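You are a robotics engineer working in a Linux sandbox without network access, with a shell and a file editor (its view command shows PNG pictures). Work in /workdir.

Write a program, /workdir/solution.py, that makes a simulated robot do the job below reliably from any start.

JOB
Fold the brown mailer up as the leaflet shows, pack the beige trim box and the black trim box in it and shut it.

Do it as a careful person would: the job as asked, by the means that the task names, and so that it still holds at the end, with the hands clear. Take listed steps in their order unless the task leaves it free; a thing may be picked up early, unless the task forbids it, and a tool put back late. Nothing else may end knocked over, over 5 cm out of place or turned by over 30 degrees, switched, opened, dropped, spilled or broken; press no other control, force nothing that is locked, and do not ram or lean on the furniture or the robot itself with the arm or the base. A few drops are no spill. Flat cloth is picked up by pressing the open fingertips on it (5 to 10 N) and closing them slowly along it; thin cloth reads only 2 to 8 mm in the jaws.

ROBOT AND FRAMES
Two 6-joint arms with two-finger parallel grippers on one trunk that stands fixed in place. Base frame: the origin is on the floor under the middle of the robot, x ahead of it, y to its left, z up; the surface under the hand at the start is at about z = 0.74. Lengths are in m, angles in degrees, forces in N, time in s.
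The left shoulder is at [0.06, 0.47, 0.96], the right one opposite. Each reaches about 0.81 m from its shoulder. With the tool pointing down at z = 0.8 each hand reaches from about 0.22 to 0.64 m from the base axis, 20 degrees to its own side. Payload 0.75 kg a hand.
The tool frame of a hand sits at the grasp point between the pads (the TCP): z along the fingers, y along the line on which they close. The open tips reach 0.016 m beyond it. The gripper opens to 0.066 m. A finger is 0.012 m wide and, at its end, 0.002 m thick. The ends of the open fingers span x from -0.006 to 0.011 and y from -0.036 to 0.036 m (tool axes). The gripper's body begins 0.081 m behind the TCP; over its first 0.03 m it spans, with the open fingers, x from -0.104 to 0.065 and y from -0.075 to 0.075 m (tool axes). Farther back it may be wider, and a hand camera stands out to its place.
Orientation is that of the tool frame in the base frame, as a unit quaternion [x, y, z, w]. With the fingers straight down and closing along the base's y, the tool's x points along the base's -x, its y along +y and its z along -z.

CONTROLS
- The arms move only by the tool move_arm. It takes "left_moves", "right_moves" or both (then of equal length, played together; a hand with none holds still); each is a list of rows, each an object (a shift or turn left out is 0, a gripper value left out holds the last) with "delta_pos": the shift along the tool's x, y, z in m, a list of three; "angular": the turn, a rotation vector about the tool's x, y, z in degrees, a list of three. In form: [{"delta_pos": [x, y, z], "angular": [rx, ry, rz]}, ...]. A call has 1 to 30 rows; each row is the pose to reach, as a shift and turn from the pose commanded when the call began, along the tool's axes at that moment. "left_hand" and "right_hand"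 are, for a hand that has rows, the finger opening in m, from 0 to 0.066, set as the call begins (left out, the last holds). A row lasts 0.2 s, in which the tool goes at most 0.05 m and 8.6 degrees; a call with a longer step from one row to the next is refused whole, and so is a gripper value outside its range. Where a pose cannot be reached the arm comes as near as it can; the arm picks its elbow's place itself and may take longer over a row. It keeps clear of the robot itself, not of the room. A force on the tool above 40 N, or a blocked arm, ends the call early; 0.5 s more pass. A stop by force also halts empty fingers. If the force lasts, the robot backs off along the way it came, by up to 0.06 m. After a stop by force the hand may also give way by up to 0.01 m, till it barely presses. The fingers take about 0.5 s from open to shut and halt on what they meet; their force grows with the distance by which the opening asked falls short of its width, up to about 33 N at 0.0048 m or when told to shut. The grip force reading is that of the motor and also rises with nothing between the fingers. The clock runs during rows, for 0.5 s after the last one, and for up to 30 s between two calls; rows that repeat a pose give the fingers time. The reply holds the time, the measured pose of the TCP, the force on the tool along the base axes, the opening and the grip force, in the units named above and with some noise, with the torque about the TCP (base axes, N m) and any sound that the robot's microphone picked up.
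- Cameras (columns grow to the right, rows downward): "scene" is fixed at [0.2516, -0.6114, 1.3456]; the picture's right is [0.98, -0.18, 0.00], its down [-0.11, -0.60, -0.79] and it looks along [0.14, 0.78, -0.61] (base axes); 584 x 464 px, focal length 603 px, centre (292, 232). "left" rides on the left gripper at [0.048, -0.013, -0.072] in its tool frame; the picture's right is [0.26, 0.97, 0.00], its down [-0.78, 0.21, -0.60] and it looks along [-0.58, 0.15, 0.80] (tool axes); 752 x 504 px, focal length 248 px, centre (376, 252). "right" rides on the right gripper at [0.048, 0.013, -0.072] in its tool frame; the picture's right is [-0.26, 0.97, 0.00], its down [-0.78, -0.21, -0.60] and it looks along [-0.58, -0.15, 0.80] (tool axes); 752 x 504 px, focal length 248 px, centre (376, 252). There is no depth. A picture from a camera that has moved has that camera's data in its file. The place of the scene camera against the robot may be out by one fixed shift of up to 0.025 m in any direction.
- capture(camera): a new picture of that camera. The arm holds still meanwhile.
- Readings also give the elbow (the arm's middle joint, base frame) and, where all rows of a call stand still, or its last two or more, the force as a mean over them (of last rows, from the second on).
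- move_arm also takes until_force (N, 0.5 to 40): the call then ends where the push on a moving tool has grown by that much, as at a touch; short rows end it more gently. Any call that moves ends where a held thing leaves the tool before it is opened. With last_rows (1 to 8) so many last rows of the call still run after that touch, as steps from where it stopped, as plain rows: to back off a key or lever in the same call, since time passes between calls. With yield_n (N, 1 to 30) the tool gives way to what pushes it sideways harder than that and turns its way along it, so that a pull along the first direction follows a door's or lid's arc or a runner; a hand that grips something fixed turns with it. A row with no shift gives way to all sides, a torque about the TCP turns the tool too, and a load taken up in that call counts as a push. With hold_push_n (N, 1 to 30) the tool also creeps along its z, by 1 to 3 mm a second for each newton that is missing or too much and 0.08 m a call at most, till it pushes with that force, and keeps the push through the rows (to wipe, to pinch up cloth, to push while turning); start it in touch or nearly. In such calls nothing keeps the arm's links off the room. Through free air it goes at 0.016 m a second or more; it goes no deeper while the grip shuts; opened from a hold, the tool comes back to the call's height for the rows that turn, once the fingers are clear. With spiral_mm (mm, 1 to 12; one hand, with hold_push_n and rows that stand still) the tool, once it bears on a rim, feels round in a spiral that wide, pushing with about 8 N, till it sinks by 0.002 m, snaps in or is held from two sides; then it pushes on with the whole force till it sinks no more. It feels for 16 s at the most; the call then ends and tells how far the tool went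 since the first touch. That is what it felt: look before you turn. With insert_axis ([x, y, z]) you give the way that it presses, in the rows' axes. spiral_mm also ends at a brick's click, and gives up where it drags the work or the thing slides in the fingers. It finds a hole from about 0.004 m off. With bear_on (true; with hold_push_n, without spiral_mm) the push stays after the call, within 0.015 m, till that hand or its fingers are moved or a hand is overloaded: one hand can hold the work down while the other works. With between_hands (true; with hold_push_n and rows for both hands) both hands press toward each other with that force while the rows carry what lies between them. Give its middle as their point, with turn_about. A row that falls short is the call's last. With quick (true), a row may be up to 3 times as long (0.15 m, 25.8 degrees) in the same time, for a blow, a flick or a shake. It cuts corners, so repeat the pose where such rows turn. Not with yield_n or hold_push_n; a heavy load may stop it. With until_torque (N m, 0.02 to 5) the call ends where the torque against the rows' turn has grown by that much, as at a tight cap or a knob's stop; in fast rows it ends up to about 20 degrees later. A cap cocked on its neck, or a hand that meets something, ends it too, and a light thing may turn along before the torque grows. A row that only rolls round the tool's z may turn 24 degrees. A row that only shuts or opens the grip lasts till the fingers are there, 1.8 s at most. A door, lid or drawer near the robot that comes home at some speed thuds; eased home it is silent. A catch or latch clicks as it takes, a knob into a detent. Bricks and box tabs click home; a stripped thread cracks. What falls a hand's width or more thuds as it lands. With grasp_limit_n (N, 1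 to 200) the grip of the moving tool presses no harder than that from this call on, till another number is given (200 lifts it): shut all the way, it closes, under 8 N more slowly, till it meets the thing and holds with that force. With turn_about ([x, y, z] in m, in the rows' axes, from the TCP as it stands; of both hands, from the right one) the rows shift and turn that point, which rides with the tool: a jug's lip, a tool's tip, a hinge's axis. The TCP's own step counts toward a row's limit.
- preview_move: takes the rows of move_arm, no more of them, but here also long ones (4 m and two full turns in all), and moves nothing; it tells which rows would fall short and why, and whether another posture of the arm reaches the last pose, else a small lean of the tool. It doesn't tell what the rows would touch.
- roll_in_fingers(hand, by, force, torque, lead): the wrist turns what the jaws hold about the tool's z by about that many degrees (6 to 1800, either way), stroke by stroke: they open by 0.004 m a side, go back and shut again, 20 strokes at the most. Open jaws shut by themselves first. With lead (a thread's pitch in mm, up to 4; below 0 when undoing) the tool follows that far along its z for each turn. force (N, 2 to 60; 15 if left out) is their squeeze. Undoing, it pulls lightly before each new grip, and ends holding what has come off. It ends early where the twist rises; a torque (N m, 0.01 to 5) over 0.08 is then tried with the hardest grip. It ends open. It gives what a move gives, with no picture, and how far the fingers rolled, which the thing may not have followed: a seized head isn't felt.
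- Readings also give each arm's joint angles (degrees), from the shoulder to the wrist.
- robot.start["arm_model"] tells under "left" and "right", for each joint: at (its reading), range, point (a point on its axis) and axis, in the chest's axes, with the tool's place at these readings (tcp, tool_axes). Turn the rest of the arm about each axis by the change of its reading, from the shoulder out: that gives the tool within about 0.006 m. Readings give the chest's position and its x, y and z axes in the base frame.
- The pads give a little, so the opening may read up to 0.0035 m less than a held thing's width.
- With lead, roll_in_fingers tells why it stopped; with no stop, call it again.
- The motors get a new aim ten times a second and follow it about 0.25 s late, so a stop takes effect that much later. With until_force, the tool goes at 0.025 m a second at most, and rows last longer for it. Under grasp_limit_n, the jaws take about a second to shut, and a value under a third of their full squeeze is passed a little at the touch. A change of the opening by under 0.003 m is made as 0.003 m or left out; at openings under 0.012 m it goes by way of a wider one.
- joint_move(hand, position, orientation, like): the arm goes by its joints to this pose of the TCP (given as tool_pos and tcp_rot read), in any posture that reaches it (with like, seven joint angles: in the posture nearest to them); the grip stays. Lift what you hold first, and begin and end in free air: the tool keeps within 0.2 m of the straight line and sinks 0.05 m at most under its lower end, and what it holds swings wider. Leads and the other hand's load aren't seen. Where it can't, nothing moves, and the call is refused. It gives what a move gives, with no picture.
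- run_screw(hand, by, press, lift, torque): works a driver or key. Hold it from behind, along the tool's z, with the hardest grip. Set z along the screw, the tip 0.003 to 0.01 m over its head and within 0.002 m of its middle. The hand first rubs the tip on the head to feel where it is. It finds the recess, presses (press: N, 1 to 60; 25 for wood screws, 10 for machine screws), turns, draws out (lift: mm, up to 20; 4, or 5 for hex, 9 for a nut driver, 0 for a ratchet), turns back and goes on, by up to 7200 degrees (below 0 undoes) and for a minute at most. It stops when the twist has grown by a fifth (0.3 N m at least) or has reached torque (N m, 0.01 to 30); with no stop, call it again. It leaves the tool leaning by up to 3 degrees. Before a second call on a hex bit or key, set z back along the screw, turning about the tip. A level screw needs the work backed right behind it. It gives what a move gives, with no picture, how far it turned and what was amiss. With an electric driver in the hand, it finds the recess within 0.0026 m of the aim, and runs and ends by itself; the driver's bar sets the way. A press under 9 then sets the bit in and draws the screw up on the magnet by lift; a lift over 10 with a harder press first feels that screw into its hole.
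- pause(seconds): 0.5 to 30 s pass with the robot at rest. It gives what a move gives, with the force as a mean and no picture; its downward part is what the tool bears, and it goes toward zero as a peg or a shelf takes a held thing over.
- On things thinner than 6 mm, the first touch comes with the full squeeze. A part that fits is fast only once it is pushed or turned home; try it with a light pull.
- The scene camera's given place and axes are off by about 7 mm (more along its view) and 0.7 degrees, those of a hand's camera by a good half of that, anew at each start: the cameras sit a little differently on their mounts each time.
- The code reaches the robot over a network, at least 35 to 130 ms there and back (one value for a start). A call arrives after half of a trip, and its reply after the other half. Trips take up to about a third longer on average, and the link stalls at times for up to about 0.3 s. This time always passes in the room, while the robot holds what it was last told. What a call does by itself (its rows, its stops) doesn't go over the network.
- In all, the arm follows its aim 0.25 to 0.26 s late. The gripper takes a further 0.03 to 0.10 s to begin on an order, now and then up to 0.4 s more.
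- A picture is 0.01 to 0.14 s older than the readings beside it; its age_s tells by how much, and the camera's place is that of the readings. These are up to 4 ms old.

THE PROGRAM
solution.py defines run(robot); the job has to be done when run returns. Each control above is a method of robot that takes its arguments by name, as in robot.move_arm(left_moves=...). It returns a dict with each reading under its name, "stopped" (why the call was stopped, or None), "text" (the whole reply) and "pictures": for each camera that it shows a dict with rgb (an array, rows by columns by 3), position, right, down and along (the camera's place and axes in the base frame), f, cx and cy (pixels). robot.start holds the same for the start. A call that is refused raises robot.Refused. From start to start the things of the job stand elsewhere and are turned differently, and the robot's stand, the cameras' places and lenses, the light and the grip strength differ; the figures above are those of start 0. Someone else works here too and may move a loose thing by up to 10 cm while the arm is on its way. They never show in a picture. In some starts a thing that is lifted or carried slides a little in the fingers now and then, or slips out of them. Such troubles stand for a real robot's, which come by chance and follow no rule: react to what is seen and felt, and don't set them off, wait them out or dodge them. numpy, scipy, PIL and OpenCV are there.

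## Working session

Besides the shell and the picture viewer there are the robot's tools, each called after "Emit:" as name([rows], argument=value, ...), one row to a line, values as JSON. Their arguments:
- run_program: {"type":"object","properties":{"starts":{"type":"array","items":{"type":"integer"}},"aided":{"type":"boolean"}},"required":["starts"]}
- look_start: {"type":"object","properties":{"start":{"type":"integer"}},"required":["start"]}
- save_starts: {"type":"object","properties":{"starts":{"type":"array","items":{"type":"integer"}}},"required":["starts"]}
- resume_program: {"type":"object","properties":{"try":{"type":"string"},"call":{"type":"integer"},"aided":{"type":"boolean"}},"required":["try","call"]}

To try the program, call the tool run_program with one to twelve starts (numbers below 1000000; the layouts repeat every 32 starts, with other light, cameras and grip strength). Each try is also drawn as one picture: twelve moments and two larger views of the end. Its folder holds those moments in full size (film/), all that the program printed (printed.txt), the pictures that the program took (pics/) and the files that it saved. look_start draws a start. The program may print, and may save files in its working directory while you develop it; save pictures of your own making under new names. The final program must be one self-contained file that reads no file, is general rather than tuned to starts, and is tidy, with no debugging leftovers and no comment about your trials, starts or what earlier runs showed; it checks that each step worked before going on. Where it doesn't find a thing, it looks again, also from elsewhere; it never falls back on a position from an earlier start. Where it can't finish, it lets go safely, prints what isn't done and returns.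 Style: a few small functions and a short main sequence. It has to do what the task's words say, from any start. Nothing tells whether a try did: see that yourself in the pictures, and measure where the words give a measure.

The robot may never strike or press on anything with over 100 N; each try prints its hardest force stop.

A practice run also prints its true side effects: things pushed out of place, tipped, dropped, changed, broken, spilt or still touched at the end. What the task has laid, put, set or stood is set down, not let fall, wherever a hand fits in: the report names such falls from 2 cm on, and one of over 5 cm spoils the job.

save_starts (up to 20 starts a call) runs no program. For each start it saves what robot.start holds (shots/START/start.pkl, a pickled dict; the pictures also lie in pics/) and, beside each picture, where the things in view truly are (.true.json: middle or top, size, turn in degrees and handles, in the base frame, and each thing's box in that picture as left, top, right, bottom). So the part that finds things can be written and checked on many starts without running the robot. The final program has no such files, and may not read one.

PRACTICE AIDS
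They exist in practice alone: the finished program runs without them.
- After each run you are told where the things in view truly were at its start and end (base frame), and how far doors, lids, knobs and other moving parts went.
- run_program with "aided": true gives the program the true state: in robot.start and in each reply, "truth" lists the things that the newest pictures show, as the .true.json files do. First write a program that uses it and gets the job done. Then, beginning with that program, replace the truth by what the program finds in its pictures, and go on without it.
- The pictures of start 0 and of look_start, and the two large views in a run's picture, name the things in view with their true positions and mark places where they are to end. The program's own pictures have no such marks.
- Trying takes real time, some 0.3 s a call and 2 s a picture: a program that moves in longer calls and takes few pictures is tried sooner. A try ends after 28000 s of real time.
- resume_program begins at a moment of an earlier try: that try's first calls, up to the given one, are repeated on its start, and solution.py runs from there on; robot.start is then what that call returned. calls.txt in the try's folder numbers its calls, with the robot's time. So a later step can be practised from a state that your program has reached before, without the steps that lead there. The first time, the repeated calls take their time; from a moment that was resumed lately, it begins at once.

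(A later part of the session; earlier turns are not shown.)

```bash
cd /workdir; ls; wc src/*; cat mk.sh rs.sh o.sh; cat src/a_geometry.py src/b_sight.py
```

```text
__pycache__
cal006.pkl
dev
dry.py
fm.pkl
lib.py
mk.sh
mont.py
o.sh
old
opt.py
pics
plot.py
rs.sh
runs
shots
solution.py
src
src_bak1
start0
t1.py
t10.py
t11.py
t12.py
t13.py
t2.py
t3.py
t4.py
t5.py
t6.py
t7.py
t8.py
t9.py
    1    39 10817 src/_state.py
  200  1005  7408 src/a_geometry.py
  242  1458 12148 src/b_sight.py
  260  1371 12124 src/c_arms.py
  129   680  5717 src/d_job.py
  139   810 10893 src/dbg.py
  239  1604 11428 src/e_steps.py
  167   941  7184 src/f_boxes.py
  101   605  4614 src/g_lid.py
   25   100  1571 src/x1.py
    2     5    57 src/x2.py
   21    52  1521 src/x_cal.py
   23    59  1750 src/x_cal2.py
   12    29   692 src/x_srv.py
 1561  8758 87924 total
#!/bin/bash
cd /workdir/src; cat a_geometry.py b_sight.py c_arms.py $(ls d_*.py e_*.py f_*.py g_*.py 2>/dev/null) dbg.py "$@" > ../solution.py; python3 -m py_compile ../solution.py
#!/bin/bash
# rs.sh RUN CALL script
cd /workdir; python3 -c "
import pickle,glob
print('SAVED='+repr(pickle.load(open(glob.glob('runs/$1*/states.pkl')[0],'rb'))[$2]))" > src/_state.py
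./mk.sh _state.py $3
#!/bin/bash
# o.sh RUN [from call] [to call]
for d in /workdir/runs/$1*; do echo "--- $d"; awk -v a=${2:-0} -v b=${3:-99999} '/^[#.][0-9]/{n=substr($1,2)+0} n>=a&&n<=b&&!/^\./' $d/out.txt | cut -c1-190; tail -4 $d/printed.txt; done
"""Folds the brown mailer, packs the two trim boxes in it and shuts it.

Lengths are in mm, angles in degrees and forces in N. The mailer's frame has its
origin on the table under the middle of the base, u to the right, v towards the
lid and w up. A frame is a 4 x 4 matrix.
"""
import re
from collections import namedtuple
from contextlib import suppress

import cv2
import numpy as np
from scipy.ndimage import map_coordinates
from scipy.optimize import differential_evolution, least_squares
from scipy.spatial.transform import Rotation

TABLE = 740.0
CARD = 2.6
HANDS = ("left", "right")
SIDE = {"left": -1, "right": 1}
OTHER = {"left": "right", "right": "left"}


class Missed(Exception):
    """A try at a step went wrong; it may be tried again."""


class Stuck(Exception):
    """The job cannot be finished."""


# ---------------------------------------------------------------- geometry

def cos(angle):
    return np.cos(np.radians(angle))


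def sin(angle):
    return np.sin(np.radians(angle))


def turn(x=0, y=0, z=0):
    """The rotation matrix of a rotation vector."""
    return cv2.Rodrigues(np.radians([x, y, z]))[0]


def turn_of(axes):
    """The rotation vector of a rotation matrix."""
    return Rotation.from_matrix(axes).as_rotvec(degrees=True)


def frame(origin=(0, 0, 0), axes=np.eye(3)):
    result = np.eye(4)
    result[:3, :3], result[:3, 3] = axes, origin
    return result


def nudge(twist):
    """The frame of a small shift and turn."""
    return frame(twist[:3], turn(*twist[3:]))


def part_way(a, b, share):
    """The frame that lies this share of the way from one to another."""
    step = np.linalg.inv(a) @ b
    return a @ nudge(np.concatenate([step[:3, 3], turn_of(step[:3, :3])]) * share)


def on_table(x, y, yaw):
    return frame((x, y, TABLE), turn(z=yaw))


def place(where, points):
    return np.asarray(points, float) @ where[:3, :3].T + where[:3, 3]


def unit(vectors):
    return vectors / (np.linalg.norm(vectors, axis=-1, keepdims=True) + 1e-9)


# ---------------------------------------------------------------- the arms' kinematics

UPPER_ARM, FOREARM, HAND = np.array([59.55, 0, 300]), 300.0, 199.7


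def shoulder(hand):
    return np.array([60.0, -470 * SIDE[hand], 960])


def chain(hand, joints):
    """The tool's frame, and a point on and the direction of each joint's axis."""
    s = SIDE[hand]
    swing = turn(z=s * joints[0])
    upper = swing @ turn(y=joints[1])
    fore = upper @ turn(y=joints[2])
    twist = fore @ turn(z=s * joints[3])
    bend = twist @ turn(y=joints[4])
    elbow = shoulder(hand) + upper @ UPPER_ARM
    wrist = elbow + fore[:, 2] * FOREARM
    tool = frame(wrist + bend[:, 2] * HAND, bend @ turn(z=s * joints[5]))
    points = [shoulder(hand)] * 2 + [elbow] + [wrist] * 3
    axes = [(0, 0, s), swing[:, 1], swing[:, 1], s * fore[:, 2], twist[:, 1], s * bend[:, 2]]
    return tool, np.array(points), np.array(axes)


def joints_for(hand, tool):
    """The joint angles that give this tool frame, or None if it is out of reach."""
    s, upper = SIDE[hand], np.linalg.norm(UPPER_ARM)
    x, y, z = wrist = place(tool, (0, 0, -HAND)) - shoulder(hand)
    span = np.linalg.norm(wrist)
    if span >= upper + FOREARM:
        return None
    crank = np.arctan2(UPPER_ARM[0], UPPER_ARM[2])
    at_shoulder = np.arccos((upper ** 2 + span ** 2 - FOREARM ** 2) / (2 * upper * span))
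    at_elbow = np.arccos((upper ** 2 + FOREARM ** 2 - span ** 2) / (2 * upper * FOREARM))
    q1, q2, q3 = np.degrees([np.arctan2(y, x), np.arctan2(np.hypot(x, y), z) - at_shoulder - crank,
                             np.pi - at_elbow + crank])
    m = (turn(z=q1) @ turn(y=q2 + q3)).T @ tool[:3, :3]
    q4, q5, q6 = np.degrees([np.arctan2(m[1, 2], m[0, 2]), np.arccos(min(m[2, 2], 1)), np.arctan2(m[2, 1], -m[2, 0])])
    return np.array([s * q1, q2, q3, s * q4, q5, s * q6])


# ---------------------------------------------------------------- the mailer

Panel = namedtuple("Panel", "parent outward crease outline")


def die_cut():
    """The panels of the flat blank; each hangs on its parent by a crease at that distance along outward."""
    def across(half):
        return half + [(-u, v) for u, v in half[::-1]]

    def along(half):
        return half + [(u, -v) for u, v in half[::-1]]

    tuck = [(72.5, 221.7), (72.5, 257), (70.8, 265.3), (66, 272.4), (58.5, 277.3), (50, 279)]
    front = [(85, -54.1), (85, -116.5), (9.5, -116.5), (8.2, -111.7), (4.7, -108.3)]
    wing = [(77, 215), (130, 196), (130, 165), (122.5, 152.5), (112, 140.5), (101, 130), (89, 122.5), (77, 119)]
    ear = [(85, 115), (108, 114), (133.5, 99.5), (133.5, 61), (130, 57), (85, 57)]
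    inner = [(158, 51.5), (217.5, 48), (217.5, 39), (221, 37), (221, 20), (217.5, 18)]
    panels = {"base": Panel(None, None, 0, across([(88.2, 54.1), (88.2, -54.1)])),
              "front": Panel("base", (0, -1), 54.1, across(front)),
              "back": Panel("base", (0, 1), 54.1, across([(85, 117.1), (85, 54.1)])),
              "lid": Panel("back", (0, 1), 117.1, across([(77, 221.7), (77, 117.1)])),
              "tuck": Panel("lid", (0, 1), 221.7, across(tuck))}
    for side, s in SIDE.items():
        for name, parent, crease, outline in (
                ("wing", "lid", 77, wing), ("back ear", "back", 85, ear),
                ("front ear", "front", 85, [(u, -v) for u, v in ear]),
                ("outer", "base", 88.2, along([(88.2, 55), (151.3, 55)])),
                ("top", f"{side} outer", 151.3, along([(151.3, 51.5), (158, 51.5)])),
                ("inner", f"{side} top", 158, along(inner))):
            panels[f"{side} {name}"] = Panel(parent, (s, 0), crease, [(s * u, v) for u, v in outline])
    return panels


PANELS = die_cut()


def folded(angles):
    """Each panel's frame in the mailer's frame, with the creases at these angles."""
    frames = {"base": np.eye(4)}
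    for name, panel in list(PANELS.items())[1:]:
        (u, v), angle = panel.outward, angles.get(name, 0)
        hinge, axes = np.array([u * panel.crease, v * panel.crease, CARD / 2]), turn(v * angle, -u * angle)
        frames[name] = frames[panel.parent] @ frame(hinge - axes @ hinge, axes)
    return frames


def rim_of(outline, spacing=4):
    """Points along an outline, and the way along it at each, so that the inside lies to the left."""
    corners = np.array(outline, np.float32)
    if cv2.contourArea(corners, oriented=True) < 0:
        corners = corners[::-1]
    points, ways = [], []
    for a, b in zip(corners, np.roll(corners, -1, axis=0)):
        count = int(np.linalg.norm(b - a) / spacing)
        points += [(*(a + (b - a) * (i + 0.5) / count), CARD / 2) for i in range(count)]
        ways += [(*unit(b - a), 0)] * count
    return np.array(points), np.array(ways)


RIMS = {name: rim_of(panel.outline) for name, panel in PANELS.items()}
FACES = {name: np.array([[(u, v, w) for u, v in panel.outline] for w in (0, CARD)]) for name, panel in PANELS.items()}


def blank_map():
    """The number of the panel at each mm of the flat blank, or -1."""
    labels = np.full((601, 601), -1, np.int32)
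    for number, panel in enumerate(PANELS.values()):
        cv2.fillPoly(labels, [np.round(np.add(panel.outline, 300)).astype(np.int32)], number)
    return labels


BLANK = blank_map()


def panel_at(points):
    cells = np.clip(points[..., :2] + 300.5, 0, 600).astype(int)
    return BLANK[cells[..., 1], cells[..., 0]]


# ---------------------------------------------------------------- seeing

CREASES = list(PANELS)[1:]
POSE = ["x", "y", "yaw"]
STATE = POSE + CREASES
CAMERA_SLACK = [1.5] * 3 + [0.3] * 3


def carriers(name):
    """The creases that move a panel."""
    return [] if name == "base" else [name] + carriers(PANELS[name].parent)


MOVED_BY = np.vstack([[[c in carriers(name) for c in CREASES]] * len(RIMS[name][0]) for name in PANELS])
CUT = np.concatenate([panel_at(points + np.cross(ways, (0, 0, 1.5))) < 0 for points, ways in RIMS.values()])


def camera_of(picture):
    axes = np.column_stack([picture["right"], picture["down"], picture["along"]])
    return frame(np.array(picture["position"]) * 1000, Rotation.from_matrix(axes).as_matrix())


class View:
    """A picture sorted into card, clear ground and pixels that tell nothing."""

    def __init__(self, picture, camera):
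        self.camera, self.focal = camera, picture["f"]
        self.middle = np.array([picture["cx"], picture["cy"]]) - 0.5
        red, green, blue = cv2.split(cv2.GaussianBlur(picture["rgb"].astype(np.float32), (0, 0), 0.7) + 4)
        self.warmth, self.shade, tint = red - green, np.log(green), np.log(red / green)
        self.card = (tint > 0.07) & (blue < 0.85 * green) & (green > 25)
        self.table = (tint < -0.04) & (blue < 0.97 * green) & (green > 30)
        self.clear = self.table | (~self.card & (green > 125))
        self.vote = halved(self.card.astype(np.float32) - self.clear)

    def project(self, points, camera):
        local = (points - camera[:3, 3]) @ camera[:3, :3]
        return local[..., :2] * self.focal / np.maximum(local[..., 2:], 15) + self.middle

    def cover(self, faces, camera, scale=1.0):
        """The mask of the pixels that these flat faces cover."""
        mask = np.zeros((int(self.card.shape[0] * scale), int(self.card.shape[1] * scale)), np.uint8)
        corners = (((self.project(np.vstack(faces), camera) + 0.5) * scale - 0.5) * 8).astype(np.int32)
        for polygon in np.split(corners, np.cumsum([len(face) for face in faces[:-1]])):
            cv2.fillPoly(mask, [polygon], 1, shift=3)
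        return mask

    def overlap(self, faces, camera, vote):
        mask = self.cover(faces, camera, 0.5)
        return cv2.mean(vote, mask)[0] * cv2.countNonZero(mask)


def halved(image):
    return cv2.resize(image.astype(np.float32), None, fx=0.5, fy=0.5, interpolation=cv2.INTER_AREA)


def sample(image, pixels, order=1):
    return map_coordinates(image, [pixels[..., 1], pixels[..., 0]], order=order, mode="constant")


def panel_frames(state):
    base = on_table(*state[:3])
    return {name: base @ where for name, where in folded(dict(zip(CREASES, state[3:]))).items()}


def card_faces(frames):
    return [face for name in PANELS for face in place(frames[name], FACES[name])]


def in_sight(points, frames, eye):
    """Which of these points no panel hides from an eye."""
    places = np.array(list(frames.values()))
    local = (np.vstack([eye, points]) - places[:, None, :3, 3]) @ places[:, :3, :3] - (0, 0, CARD / 2)
    start, ends = local[:, :1], local[:, 1:]
    share = start[..., 2:] / (start[..., 2:] - ends[..., 2:] + 1e-9)
    hits = panel_at(start + (ends - start) * share) == np.arange(len(places))[:, None]
    return ~np.any(hits & (share[..., 0] > 0) & (share[..., 0] < 0.995), axis=0)


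class Match:
    """Fits the mailer's place and creases, and each camera's small error, to some views.

    The unknowns are the entries of STATE followed by a twist for each camera.
    """

    def __init__(self, views, guess, spread, slack):
        self.views = views
        self.guess = np.concatenate([[guess[name] for name in STATE], np.zeros(6 * len(views))])
        self.spread = np.concatenate([[spread.get(name, 0.01) for name in STATE], np.tile(slack, len(views))])
        self.best = self.guess.copy()
        self.share, self.count, self.weight = 0.0, 0, None

    def camera(self, i, values):
        return self.views[i].camera @ nudge(values[len(STATE) + 6 * i:][:6])

    def state(self):
        return dict(zip(STATE, self.best))

    def cost(self, values):
        """How badly the mailer's silhouette fits the card in the views."""
        faces = [place(where, FACES[name].mean(0)) for name, where in panel_frames(values).items()]
        overlap = sum(view.overlap(faces, self.camera(i, values), view.vote) for i, view in enumerate(self.views))
        return 8 * np.sum(((values - self.guess) / self.spread) ** 2) - overlap

    def full_cost(self, values):
        """The same, with the cut edges that are seen against other card."""
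        frames, total = panel_frames(values), self.cost(values)
        for i, view in enumerate(self.views):
            camera = self.camera(i, values)
            points, pixels, normals, _ = self.rim(view, camera, frames)
            inner = CUT & np.all([sample(view.card, pixels + d * normals, 0) for d in (-4, 4)], axis=0)
            inner[inner] = in_sight(points[inner], frames, camera[:3, 3])
            shade = sample(view.shade, pixels[inner, None] + np.arange(-2, 3)[:, None] * normals[inner, None])
            total -= 5 * np.sum(np.minimum(abs(shade[:, 2:] - shade[:, :-2]).max(axis=1) / 0.15, 1) - 0.45)
        return total

    def try_steps(self, i, steps, cost):
        self.best = min(self.best + np.outer(steps, np.eye(len(self.best))[i]), key=cost)

    def scan(self):
        """Tries each unsure unknown over its range, in ever finer steps."""
        for scale in (0.4, 0.2, 0.1):
            for i in np.flatnonzero(self.spread > 1.6):
                self.try_steps(i, np.arange(-6, 7) * scale * self.spread[i], self.cost)
        return self

    def sweep(self, ranges):
        """Tries some creases at each of these angles."""
        for name, angles in ranges.items():
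            i = STATE.index(name)
            self.spread[i] = 25
            self.try_steps(i, np.append(angles - self.best[i], 0), self.full_cost)
        return self

    def search(self):
        """Searches all the unsure unknowns together."""
        free = np.flatnonzero(self.spread > 1.6)

        def full(some):
            values = self.guess.copy()
            values[free] += some * self.spread[free]
            return values

        found = differential_evolution(lambda some: self.cost(full(some)), [(-2.5, 2.5)] * len(free),
                                       maxiter=35, popsize=12, tol=0.002, polish=False, seed=0)
        self.best = full(found.x)
        return self

    @staticmethod
    def rim(view, camera, frames):
        """The points round all panels: place, pixel, outward normal, and the way to the face that is seen outermost."""
        points = np.vstack([place(frames[name], RIMS[name][0]) for name in PANELS])
        ways = np.vstack([RIMS[name][1] @ frames[name][:3, :3].T for name in PANELS])
        ups = np.repeat([frames[name][:3, 2] for name in PANELS], [len(RIMS[name][0]) for name in PANELS], axis=0)
        pixels = view.project(points, camera)
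        along = unit(view.project(points + ways, camera) - pixels)
        normals = np.column_stack([along[:, 1], -along[:, 0]])

        def outwards(directions):
            return np.sign(np.sum((view.project(points + directions, camera) - pixels) * normals, axis=1))[:, None]

        normals = normals * outwards(np.cross(ways, ups))
        return points, pixels, normals, ups * outwards(ups)

    def outline(self, i, frames):
        """The points of the silhouette in view i: place, pixel, outward normal and the creases that move them."""
        view, camera = self.views[i], self.camera(i, self.best)
        points, _, normals, ups = self.rim(view, camera, frames)
        points = points + ups * CARD / 2
        pixels, mask = view.project(points, camera), view.cover(card_faces(frames), camera)
        free = np.all([sample(1 - mask, pixels + d * normals, 0) for d in (2, 4)], axis=0)
        free &= (points - camera[:3, 3]) @ camera[:3, 2] > 40
        return points[free], pixels[free], normals[free], MOVED_BY[free]

    def edges(self, view, pixels, normals, reach):
        """How far along each normal the card ends, whether it was found and whether it could be told."""
        steps = np.arange(-reach - 3, reach + 3.1, 0.5)
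        lines = pixels[:, None] + steps[:, None] * normals[:, None]
        warmth = sample(view.warmth, lines)
        card, clear = sample(view.card, lines, 0), sample(view.clear, lines, 0)
        fall = warmth[:, 4:-8] - warmth[:, 8:-4]
        score = fall * card[:, :-12] * clear[:, 12:] * np.exp(-0.5 * (steps[6:-6] / reach) ** 2)
        rows, k = np.arange(len(pixels)), np.clip(score.argmax(axis=1), 1, score.shape[1] - 2)
        before, peak, after = fall[rows, k - 1], fall[rows, k], fall[rows, k + 1]
        fine = np.clip(0.5 * (before - after) / np.minimum(before - 2 * peak + after, -1e-6), -1, 1)
        known = card | clear
        return steps[6:-6][k] + fine / 2, score.max(axis=1) > 4, known[:, 0] & known[:, -1]

    def slopes(self, i, frames, points, normals, moved):
        """By how many pixels each outline point moves outwards for a unit of each unknown."""
        camera = self.camera(i, self.best)
        local = (points - camera[:3, 3]) @ camera[:3, :3]
        pull = np.column_stack([normals, -np.sum(normals * local[:, :2], axis=1) / local[:, 2]])
        pull = (pull * self.views[i].focal / local[:, 2:]) @ camera[:3, :3].T

        def moment(origin):
            return np.radians(np.cross(points - origin, pull))

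        result = np.zeros((len(points), len(self.best)))
        result[:, :2], result[:, 2] = pull[:, :2], moment(frames["base"][:3, 3])[:, 2]
        for j, name in enumerate(CREASES):
            (u, v), crease = PANELS[name].outward, PANELS[name].crease
            axis = frames[name][:3, :3] @ (v, -u, 0)
            result[:, 3 + j] = moved[:, j] * (moment(place(frames[name], (u * crease, v * crease, CARD / 2))) @ axis)
        first = len(STATE) + 6 * i
        result[:, first:first + 6] = -np.hstack([pull @ camera[:3, :3], moment(camera[:3, 3]) @ camera[:3, :3]])
        return result

    def refine(self, reaches=(20, 12, 12, 7, 7, 4, 4, 3, 3)):
        """Draws the outline onto the card's edges; share is then the part of it that lies on one."""
        for reach in reaches:
            frames, weight = panel_frames(self.best), np.diag(self.spread ** -2.0)
            drift, hits, told = weight @ (self.guess - self.best), 0, 0
            for i, view in enumerate(self.views):
                points, pixels, normals, moved = self.outline(i, frames)
                if not len(points):
                    continue
                gaps, found, known = self.edges(view, pixels, normals, reach)
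                slopes, scale = self.slopes(i, frames, points, normals, moved), max(0.6, reach / 4)
                trust = found / (4 * (scale ** 2 + gaps ** 2))
                weight, drift = weight + slopes.T @ (slopes * trust[:, None]), drift + slopes.T @ (trust * gaps)
                hits, told = hits + np.sum(found & (abs(gaps) < 2)), told + np.sum(found | known)
            self.best = self.best + np.linalg.solve(weight, drift)
            self.share, self.count, self.weight = hits / max(told, 1), hits, weight
        return self


def track(views, guesses):
    """The best fit of the mailer from several guesses. Creases in which they differ are tried over that range."""
    spread, matches = dict(x=15, y=15, yaw=5, **dict.fromkeys(CREASES, 4)), []
    bounds = {name: [guess[name] for guess in guesses] for name in CREASES}
    ranges = {name: np.arange(min(ends) - 12, max(ends) + 13, 3) for name, ends in bounds.items() if np.ptp(ends) > 7}
    for guess in guesses:
        match = Match(views, guess, spread, CAMERA_SLACK).refine()
        for _ in range(2):
            swept = match.sweep(ranges).state()
            guess = dict(guess, **{name: swept[name] for name in POSE + list(ranges)})
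            match = Match(views, guess, spread, CAMERA_SLACK).refine()
        matches.append(match)
    return min(matches, key=lambda match: match.full_cost(match.best))
```

```bash
cd /workdir; cat src/c_arms.py src/d_job.py
```

```text
# ---------------------------------------------------------------- moving

STIFFNESS = np.array([80, 230, 235, 50, 70, 28.0])  # of the joints, in N m / rad
FRICTION = np.array([0.27, 0.1, 0.45, 0.17, 0.18, 0.33])  # by how much each joint trails its aim
LOAD_FRICTION = np.array([0, 0.085, 0, 0, 0, 0])  # and how that grows with each N m that it bears
DOWN = np.array([[0, -1, 0], [-1, 0, 0], [0, 0, -1.0]])
NO_PUSH = (0, 0, 0)
OPEN = 66

# A fingertip's place, the tool's axes, the push to exert, and how far along the tool's y that fingertip lies.
Goal = namedtuple("Goal", "point axes push y", defaults=(NO_PUSH, 0))


def tilted(lean=0, pitch=0, roll=0, swing=0):
    """Tool axes in the mailer's frame: the wrist leans to +u and pitches to -v; unrolled, the jaws shut along u."""
    return turn(z=swing) @ turn(x=pitch) @ turn(y=lean) @ DOWN @ turn(z=roll)


def fingertip(y=0):
    return np.array([2.5, y, 16])


def tool_at(goal):
    return frame(goal.point - goal.axes @ fingertip(goal.y), goal.axes)


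def moved(where, goal):
    return Goal(place(where, goal.point), where[:3, :3] @ goal.axes, where[:3, :3] @ goal.push, goal.y)


def shifted(goal, u=0, v=0, w=0, push=NO_PUSH):
    return Goal(np.add(goal.point, (u, v, w)), goal.axes, push, goal.y)


def weight_moments(hand, joints):
    """The moment of the arm's own weight about each joint, in N m."""
    tool, points, axes = chain(hand, joints)
    masses = ((0.9, points[2], 2), (0.5, points[3], 3), (0.7, place(tool, (-15, 0, -105)), 6))
    return sum(0.00981 * kg * np.cross(at - points, axes)[:, 2] * (np.arange(6) < count) for kg, at, count in masses)


class Arm:
    """One arm: what is known of its errors, and where it was last sent."""

    def __init__(self, hand, start):
        self.hand, self.reading = hand, start
        self.zero = np.zeros(6)  # true joint angles less those read
        self.mount = np.linalg.inv(self.read_tool()) @ camera_of(start["pictures"][hand])
        self.servo = np.tile([0, -0.4, 1], (6, 1))  # for each joint: offset, share of the weight, scale of the friction
        self.doubt = np.tile(np.diag([0.25, 0.15, 0.25]) ** 2, (6, 1, 1))
        self.heading = np.zeros(6)
        self.restart()

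    def restart(self):
        self.sent, self.joints = self.read_tool(), self.read_joints()
        self.give, self.push = np.zeros(6), np.zeros(3)

    def read_tool(self):
        axes = Rotation.from_quat(self.reading[f"{self.hand}_tcp_rot"]).as_matrix()
        return frame(np.array(self.reading[f"{self.hand}_tool_pos"]) * 1000, axes)

    def read_joints(self):
        return np.delete(self.reading[f"{self.hand}_joint angles"], 2)

    def opening(self):
        return self.reading[f"{self.hand}_opening"] * 1000

    def tool(self):
        return chain(self.hand, self.read_joints() + self.zero)[0]

    def aim(self):
        return chain(self.hand, self.joints + self.zero)[0]

    def solve(self, tool):
        joints = joints_for(self.hand, tool)
        if joints is None:
            raise Missed(f"the {self.hand} hand cannot reach")
        return joints - self.zero

    def between(self, goal, share):
        """The goal that lies this share of the way from the present aim to another."""
        aim = self.aim()
        axes = aim[:3, :3] @ turn(*turn_of(aim[:3, :3].T @ goal.axes) * share)
        point = place(aim, fingertip(goal.y))
        return Goal(point + (goal.point - point) * share, axes, self.push + (goal.push - self.push) * share, goal.y)

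    def rows_needed(self, goal, step):
        aim = self.aim()
        distance = np.linalg.norm(goal.point - place(aim, fingertip(goal.y)))
        angle = np.linalg.norm(turn_of(aim[:3, :3].T @ goal.axes))
        return max(distance / step, angle / 6, np.linalg.norm(goal.push - self.push) / 3.5)

    def lag_terms(self):
        load = weight_moments(self.hand, self.joints)
        friction = self.heading * (FRICTION + LOAD_FRICTION * abs(load))
        return np.column_stack([np.ones(6), np.degrees(load / STIFFNESS), friction])

    def learn(self):
        """Learns from where the joints came to rest in free air (a Kalman filter for each)."""
        terms = self.lag_terms()
        self.doubt[:, 0, 0] += 0.1 ** 2
        spread = np.einsum("jab,jb->ja", self.doubt, terms)
        gain = spread / (np.sum(spread * terms, axis=1, keepdims=True) + 0.15 ** 2)
        self.servo = self.servo + gain * np.clip(self.joints - self.read_joints(), -1.2, 1.2)[:, None]
        self.doubt = self.doubt - gain[:, :, None] * spread[:, None]
        self.joints = self.read_joints()

    def command(self, goal):
        """Advances the aim to a goal, and gives the pose to send for it, allowing for softness and friction."""
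        joints = self.solve(tool_at(goal))
        _, points, axes = chain(self.hand, joints + self.zero)
        give = np.degrees(np.cross(axes, goal.point - points) @ goal.push / 1000 / STIFFNESS)
        self.heading = np.clip(self.heading + (joints + give - self.joints - self.give) / 0.12, -1, 1)
        self.joints, self.give, self.push = joints, give, goal.push
        return chain(self.hand, joints + give + np.sum(self.servo * self.lag_terms(), axis=1))[0]


class Robot:
    """Both arms. Goals are given in the frame `where`, which is the mailer's once that is found."""

    def __init__(self, robot):
        self.robot, self.where, self.clicks, self.carrying = robot, on_table(0, 0, -90), 0, False
        self.arms = {hand: Arm(hand, robot.start) for hand in HANDS}

    def call(self, control, **arguments):
        reply = getattr(self.robot, control)(**arguments)
        self.clicks += reply["text"].count("click")
        for arm in self.arms.values():
            arm.reading = reply
        return reply

    def anchor(self, hand):
        """Makes the commanded pose, from which all rows are counted, the measured one."""
        arm = self.arms[hand]
        arm.sent = arm.read_tool()
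        with suppress(self.robot.Refused):
            self.call("joint_move", hand=hand, position=list(arm.sent[:3, 3] / 1000),
                      orientation=list(Rotation.from_matrix(arm.sent[:3, :3]).as_quat()),
                      like=list(arm.reading[f"{hand}_joint angles"]))

    def pause(self, seconds=1):
        self.call("pause", seconds=seconds)

    def picture(self, hand):
        arm = self.arms[hand]
        return View(self.robot.capture(camera=hand)["pictures"][hand], arm.tool() @ arm.mount)

    def tip(self, hand, y=0):
        """Where a fingertip truly is."""
        return place(np.linalg.inv(self.where) @ self.arms[hand].tool(), fingertip(y))

    def aim(self, hand, y=0):
        """The goal that a hand was last sent to, without its push."""
        aim = np.linalg.inv(self.where) @ self.arms[hand].aim()
        return Goal(place(aim, fingertip(y)), aim[:3, :3], NO_PUSH, y)

    def within_reach(self, hand, goal):
        """The goal, with the wrist leant towards the shoulder as far as is needed to reach it."""
        home = place(np.linalg.inv(self.where), shoulder(hand))
        axis = unit(np.cross((0, 0, 1), home - goal.point))
        for angle in range(0, 46, 2):
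            leant = goal._replace(axes=turn(*axis * angle) @ goal.axes)
            if np.linalg.norm(place(tool_at(leant), (0, 0, -HAND)) - home) < 580:
                break
        return leant

    def send(self, poses, opening=None, grip=200):
        """Sends rows of poses. Card that gives way between the fingers halts them; then the rest is sent again."""
        arguments = {} if opening is None else {"grasp_limit_n": grip}
        for hand, part in poses.items():
            steps = np.linalg.inv(self.arms[hand].sent) @ part
            arguments[f"{hand}_moves"] = [{"delta_pos": list(step[:3, 3] / 1000), "angular": list(turn_of(step[:3, :3]))}
                                          for step in steps]
            if opening is not None:
                arguments[f"{hand}_hand"] = min(opening, OPEN) / 1000
            self.arms[hand].sent = part[-1]
        stopped = self.call("move_arm", **arguments)["stopped"]
        if not stopped:
            return
        done = int((re.findall(r"row (\d+)", stopped) or [1])[0]) - 1
        aims = {hand: poses[hand][done] if hand in poses else arm.sent for hand, arm in self.arms.items()}
        for hand in HANDS:
            self.anchor(hand)
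        if "left the tool" not in stopped or self.carrying:
            for arm in self.arms.values():
                arm.restart()
            raise Missed(stopped)
        self.send({hand: [part_way(self.arms[hand].sent, aim, 0.5), aim] for hand, aim in aims.items()})
        self.send({hand: part[done:] for hand, part in poses.items()}, opening, grip)

    def play(self, paths, step=30, **jaws):
        """Leads one or both hands in straight lines through their goals."""
        poses = {hand: [] for hand in paths}
        for goals in zip(*paths.values()):
            legs = [(self.arms[hand], moved(self.where, goal)) for hand, goal in zip(paths, goals)]
            count = int(max(arm.rows_needed(goal, step) for arm, goal in legs) + 0.999) or 1
            for arm, goal in legs:
                poses[arm.hand] += [arm.command(g) for g in [arm.between(goal, (i + 1) / count) for i in range(count)]]
        for first in range(0, max(map(len, poses.values())), 30):
            self.send({hand: poses[hand][first:first + 30] for hand in paths}, **jaws)

    def move(self, hand, *goals, **options):
        self.play({hand: goals}, **options)

    def jaws(self, hand, opening, grip=200):
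        self.send({hand: [self.arms[hand].sent]}, opening, grip)

    def reach(self, hand, goal, **options):
        """Goes straight to a goal in free air, and corrects until the fingertip is there."""
        arm = self.arms[hand]
        learnt = arm.servo.copy()
        for allowed in (1.8, 1.8, 2.5, 5):
            self.move(hand, goal, goal, **options)
            arm.learn()
            if np.linalg.norm(self.tip(hand, goal.y) - goal.point) < allowed:
                return
        arm.servo = learnt
        raise Missed(f"the {hand} hand is held up")

    def travel(self, hand, *goals, **options):
        """Goes through free air, turning each joint evenly from goal to goal."""
        arm, way, back = self.arms[hand], [], np.linalg.inv(self.where)
        joints = arm.joints
        for goal in goals:
            target = arm.solve(tool_at(moved(self.where, goal)))
            for share in np.linspace(0, 1, int(abs(target - joints).max() / 4) + 2)[1:]:
                tool = back @ chain(hand, joints + (target - joints) * share + arm.zero)[0]
                way.append(Goal(place(tool, fingertip()), tool[:3, :3]))
            joints = target
        self.move(hand, *way, way[-1], step=35, **options)
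        arm.learn()

    def bear_on(self, hand, goal, force):
        """Feels for a surface at about a goal's height, and stays pressing on it."""
        self.move(hand, shifted(goal, w=-1), step=3)
        self.move(hand, shifted(goal, w=self.tip(hand, goal.y)[2] - goal.point[2], push=(0, 0, -force)))

    def press(self, hand, goal, force, above=60):
        """Comes down on a place with the shut fingers and stays pressing on it."""
        goal = self.within_reach(hand, goal)
        self.travel(hand, shifted(goal, w=above), opening=0)
        self.reach(hand, shifted(goal, w=10))
        self.bear_on(hand, goal, force)

    def relax(self, hand):
        """Takes most of the push off, staying where the fingertip is."""
        self.move(hand, self.aim(hand)._replace(point=self.tip(hand), push=(0, 0, -3)))

    def pinch(self, hand, grip=20):
        """Shuts the jaws on one layer of card."""
        self.jaws(hand, 0, grip)
        if not 0.7 < self.arms[hand].opening() < 5:
            raise Missed("the card is not in the jaws")

    def lift(self, hand, height=100):
        """Takes the push off and rises straight to a height."""
        here = self.aim(hand)._replace(point=self.tip(hand))
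        self.move(hand, shifted(here, w=2), shifted(here, w=max(height - here.point[2], 5)))


# ---------------------------------------------------------------- keeping track

FLAT = dict.fromkeys(CREASES, 0.0)
CAMERA_SLACK = [1.5] * 3 + [0.3] * 3
# From where each hand looks at the flat blank to learn its errors: lean, pitch, roll, distance and the v aimed at.
SURVEY = ((0, 0, 0, 190, 40), (0, 25, 0, 170, 20), (25, -12, 30, 170, 60), (50, 15, 0, 180, 0), (50, 15, -90, 180, 30),
          (20, 0, -90, 170, 40), (10, 15, -135, 170, 20), (35, 10, 45, 160, -20), (40, 5, -45, 140, 30),
          (0, 0, -45, 130, 30), (15, 22, -90, 140, 20))
Sighting = namedtuple("Sighting", "hand joints camera whitener")


class Job(Robot):
    """The robot together with what it knows of the mailer and the table."""

    def __init__(self, robot):
        super().__init__(robot)
        self.mailer = dict(FLAT, x=340.0, y=100.0, yaw=-90.0)
        self.edge = None

    def believe(self, state):
        self.mailer = state
        self.where = on_table(state["x"], state["y"], state["yaw"])

    def work_y(self):
        """Where across the table both hands reach the blank and keep off the rack beyond its right edge."""
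        return np.clip(self.edge + 380, 60, 150)

    def square(self, goal):
        """A goal given as if the mailer lay square before the robot."""
        square = on_table(np.clip(self.mailer["x"], 330, 375), np.clip(self.mailer["y"], 0, 150), -90)
        return moved(np.linalg.inv(self.where) @ square, goal)

    def park(self, hand, *by_way_of):
        """Takes a hand to where it is out of the way and sees the whole mailer."""
        s = SIDE[hand]
        self.travel(hand, *by_way_of, self.square(Goal((s * 210, -70, 230), tilted(s * 15, 30, 0, s * 40))))

    def views(self, hands=HANDS):
        for hand in hands:
            self.jaws(hand, OPEN)
        return [self.picture(hand) for hand in hands]

    def look(self, hands=HANDS, **spread):
        """Finds the mailer anew from parked hands."""
        spread = dict(x=15, y=15, yaw=5, **dict.fromkeys(CREASES, 3))
        views = self.views(hands)
        guess = dict(self.mailer, **self.robot.true)
        match = Match(views, guess, spread, CAMERA_SLACK).refine()
        self.believe(dict(guess, **{k: match.state()[k] for k in ("x", "y", "yaw")}))
        self.robot.looked(match)

    def on(self, panel, u, v, w=0, **angles):
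        """Where a point of the flat blank lies now, or with some creases at other angles."""
        return place(folded({**self.mailer, **angles})[panel], (u, v, w))


def come_forward(job):
    """Brings both hands from wherever they start to before the robot."""
    for hand in HANDS:
        job.anchor(hand)
        here = job.aim(hand)
        if here.point[0] > 250 and hand == "right":
            job.move(hand, *[Goal((u, 215, 260), here.axes) for u in (here.point[0], 200)])
    for hand in HANDS:
        job.park(hand)


def find_blank(job):
    views = job.views()
    match = Match(views, job.mailer, dict(x=60, y=100, yaw=25), [1.5] * 6).search()
    job.believe(match.state())


def sight_blank(job, hand):
    """Where a hand's camera is against the flat blank, if the blank shows well."""
    job.pause(0.5)
    match = Match([job.picture(hand)], job.mailer, {}, [20] * 3 + [4] * 3)
    for start in (match.scan, match.search):
        start().refine((30, 20, 12, 12, 7, 7, 4, 4, 3, 3, 2, 2))
        if match.share > 0.8 and match.count > 70:
            doubt = np.linalg.inv(match.weight)[-6:, -6:] + np.diag([0.3] * 3 + [0.06] * 3) ** 2
            return [Sighting(hand, job.arms[hand].read_joints(), np.linalg.inv(job.where) @ match.camera(0, match.best),
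                             np.linalg.inv(np.linalg.cholesky(doubt)))]
    return []


def fit_errors(job, sightings):
    """Fits the blank's place and each arm's joint and camera errors; True if they explain the sightings."""
    usual = np.tile([3] * 6 + [4] * 3 + [0.3] * 3, 2)

    def misfit(values):
        errors, back = dict(zip(HANDS, values[3:].reshape(2, 12))), np.linalg.inv(on_table(*values[:3]))
        parts = []
        for hand, joints, camera, whitener in sightings:
            tool = chain(hand, joints + errors[hand][:6])[0]
            gap = np.linalg.inv(camera) @ back @ tool @ job.arms[hand].mount @ nudge(errors[hand][6:])
            parts.append(whitener @ np.concatenate([gap[:3, 3], turn_of(gap[:3, :3])]))
        return np.concatenate(parts + [values[3:] / usual])

    start = np.concatenate([[job.mailer[name] for name in STATE[:3]], np.zeros(24)])
    fit = least_squares(misfit, start, loss="soft_l1", f_scale=2)
    job.robot.fitted(fit, sightings)
    if np.percentile(abs(fit.fun), 90) > 4:
        return False
    for arm, errors in zip(job.arms.values(), fit.x[3:].reshape(2, 12)):
        arm.zero, arm.mount = errors[:6], arm.mount @ nudge(errors[6:])
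    job.believe(dict(job.mailer, **dict(zip(STATE, fit.x[:3]))))
    return True


def calibrate(job):
    """Learns where the fingertips and cameras truly are, from pictures of the flat blank."""
    for _ in range(3):
        find_blank(job)
        for hand in HANDS:
            job.park(hand)
        sightings = []
        for hand, s in SIDE.items():
            for lean, pitch, roll, distance, v in SURVEY:
                axes = tilted(s * lean, pitch, s * roll)
                job.travel(hand, job.within_reach(hand, job.square(Goal((0, v, 0) - distance * axes[:, 2], axes))))
                sightings += sight_blank(job, hand)
            job.park(hand)
            sightings += sight_blank(job, hand)
        if all(sum(one.hand == hand for one in sightings) >= 7 for hand in HANDS) and fit_errors(job, sightings):
            return
    raise Stuck("the flat mailer was not found")
```

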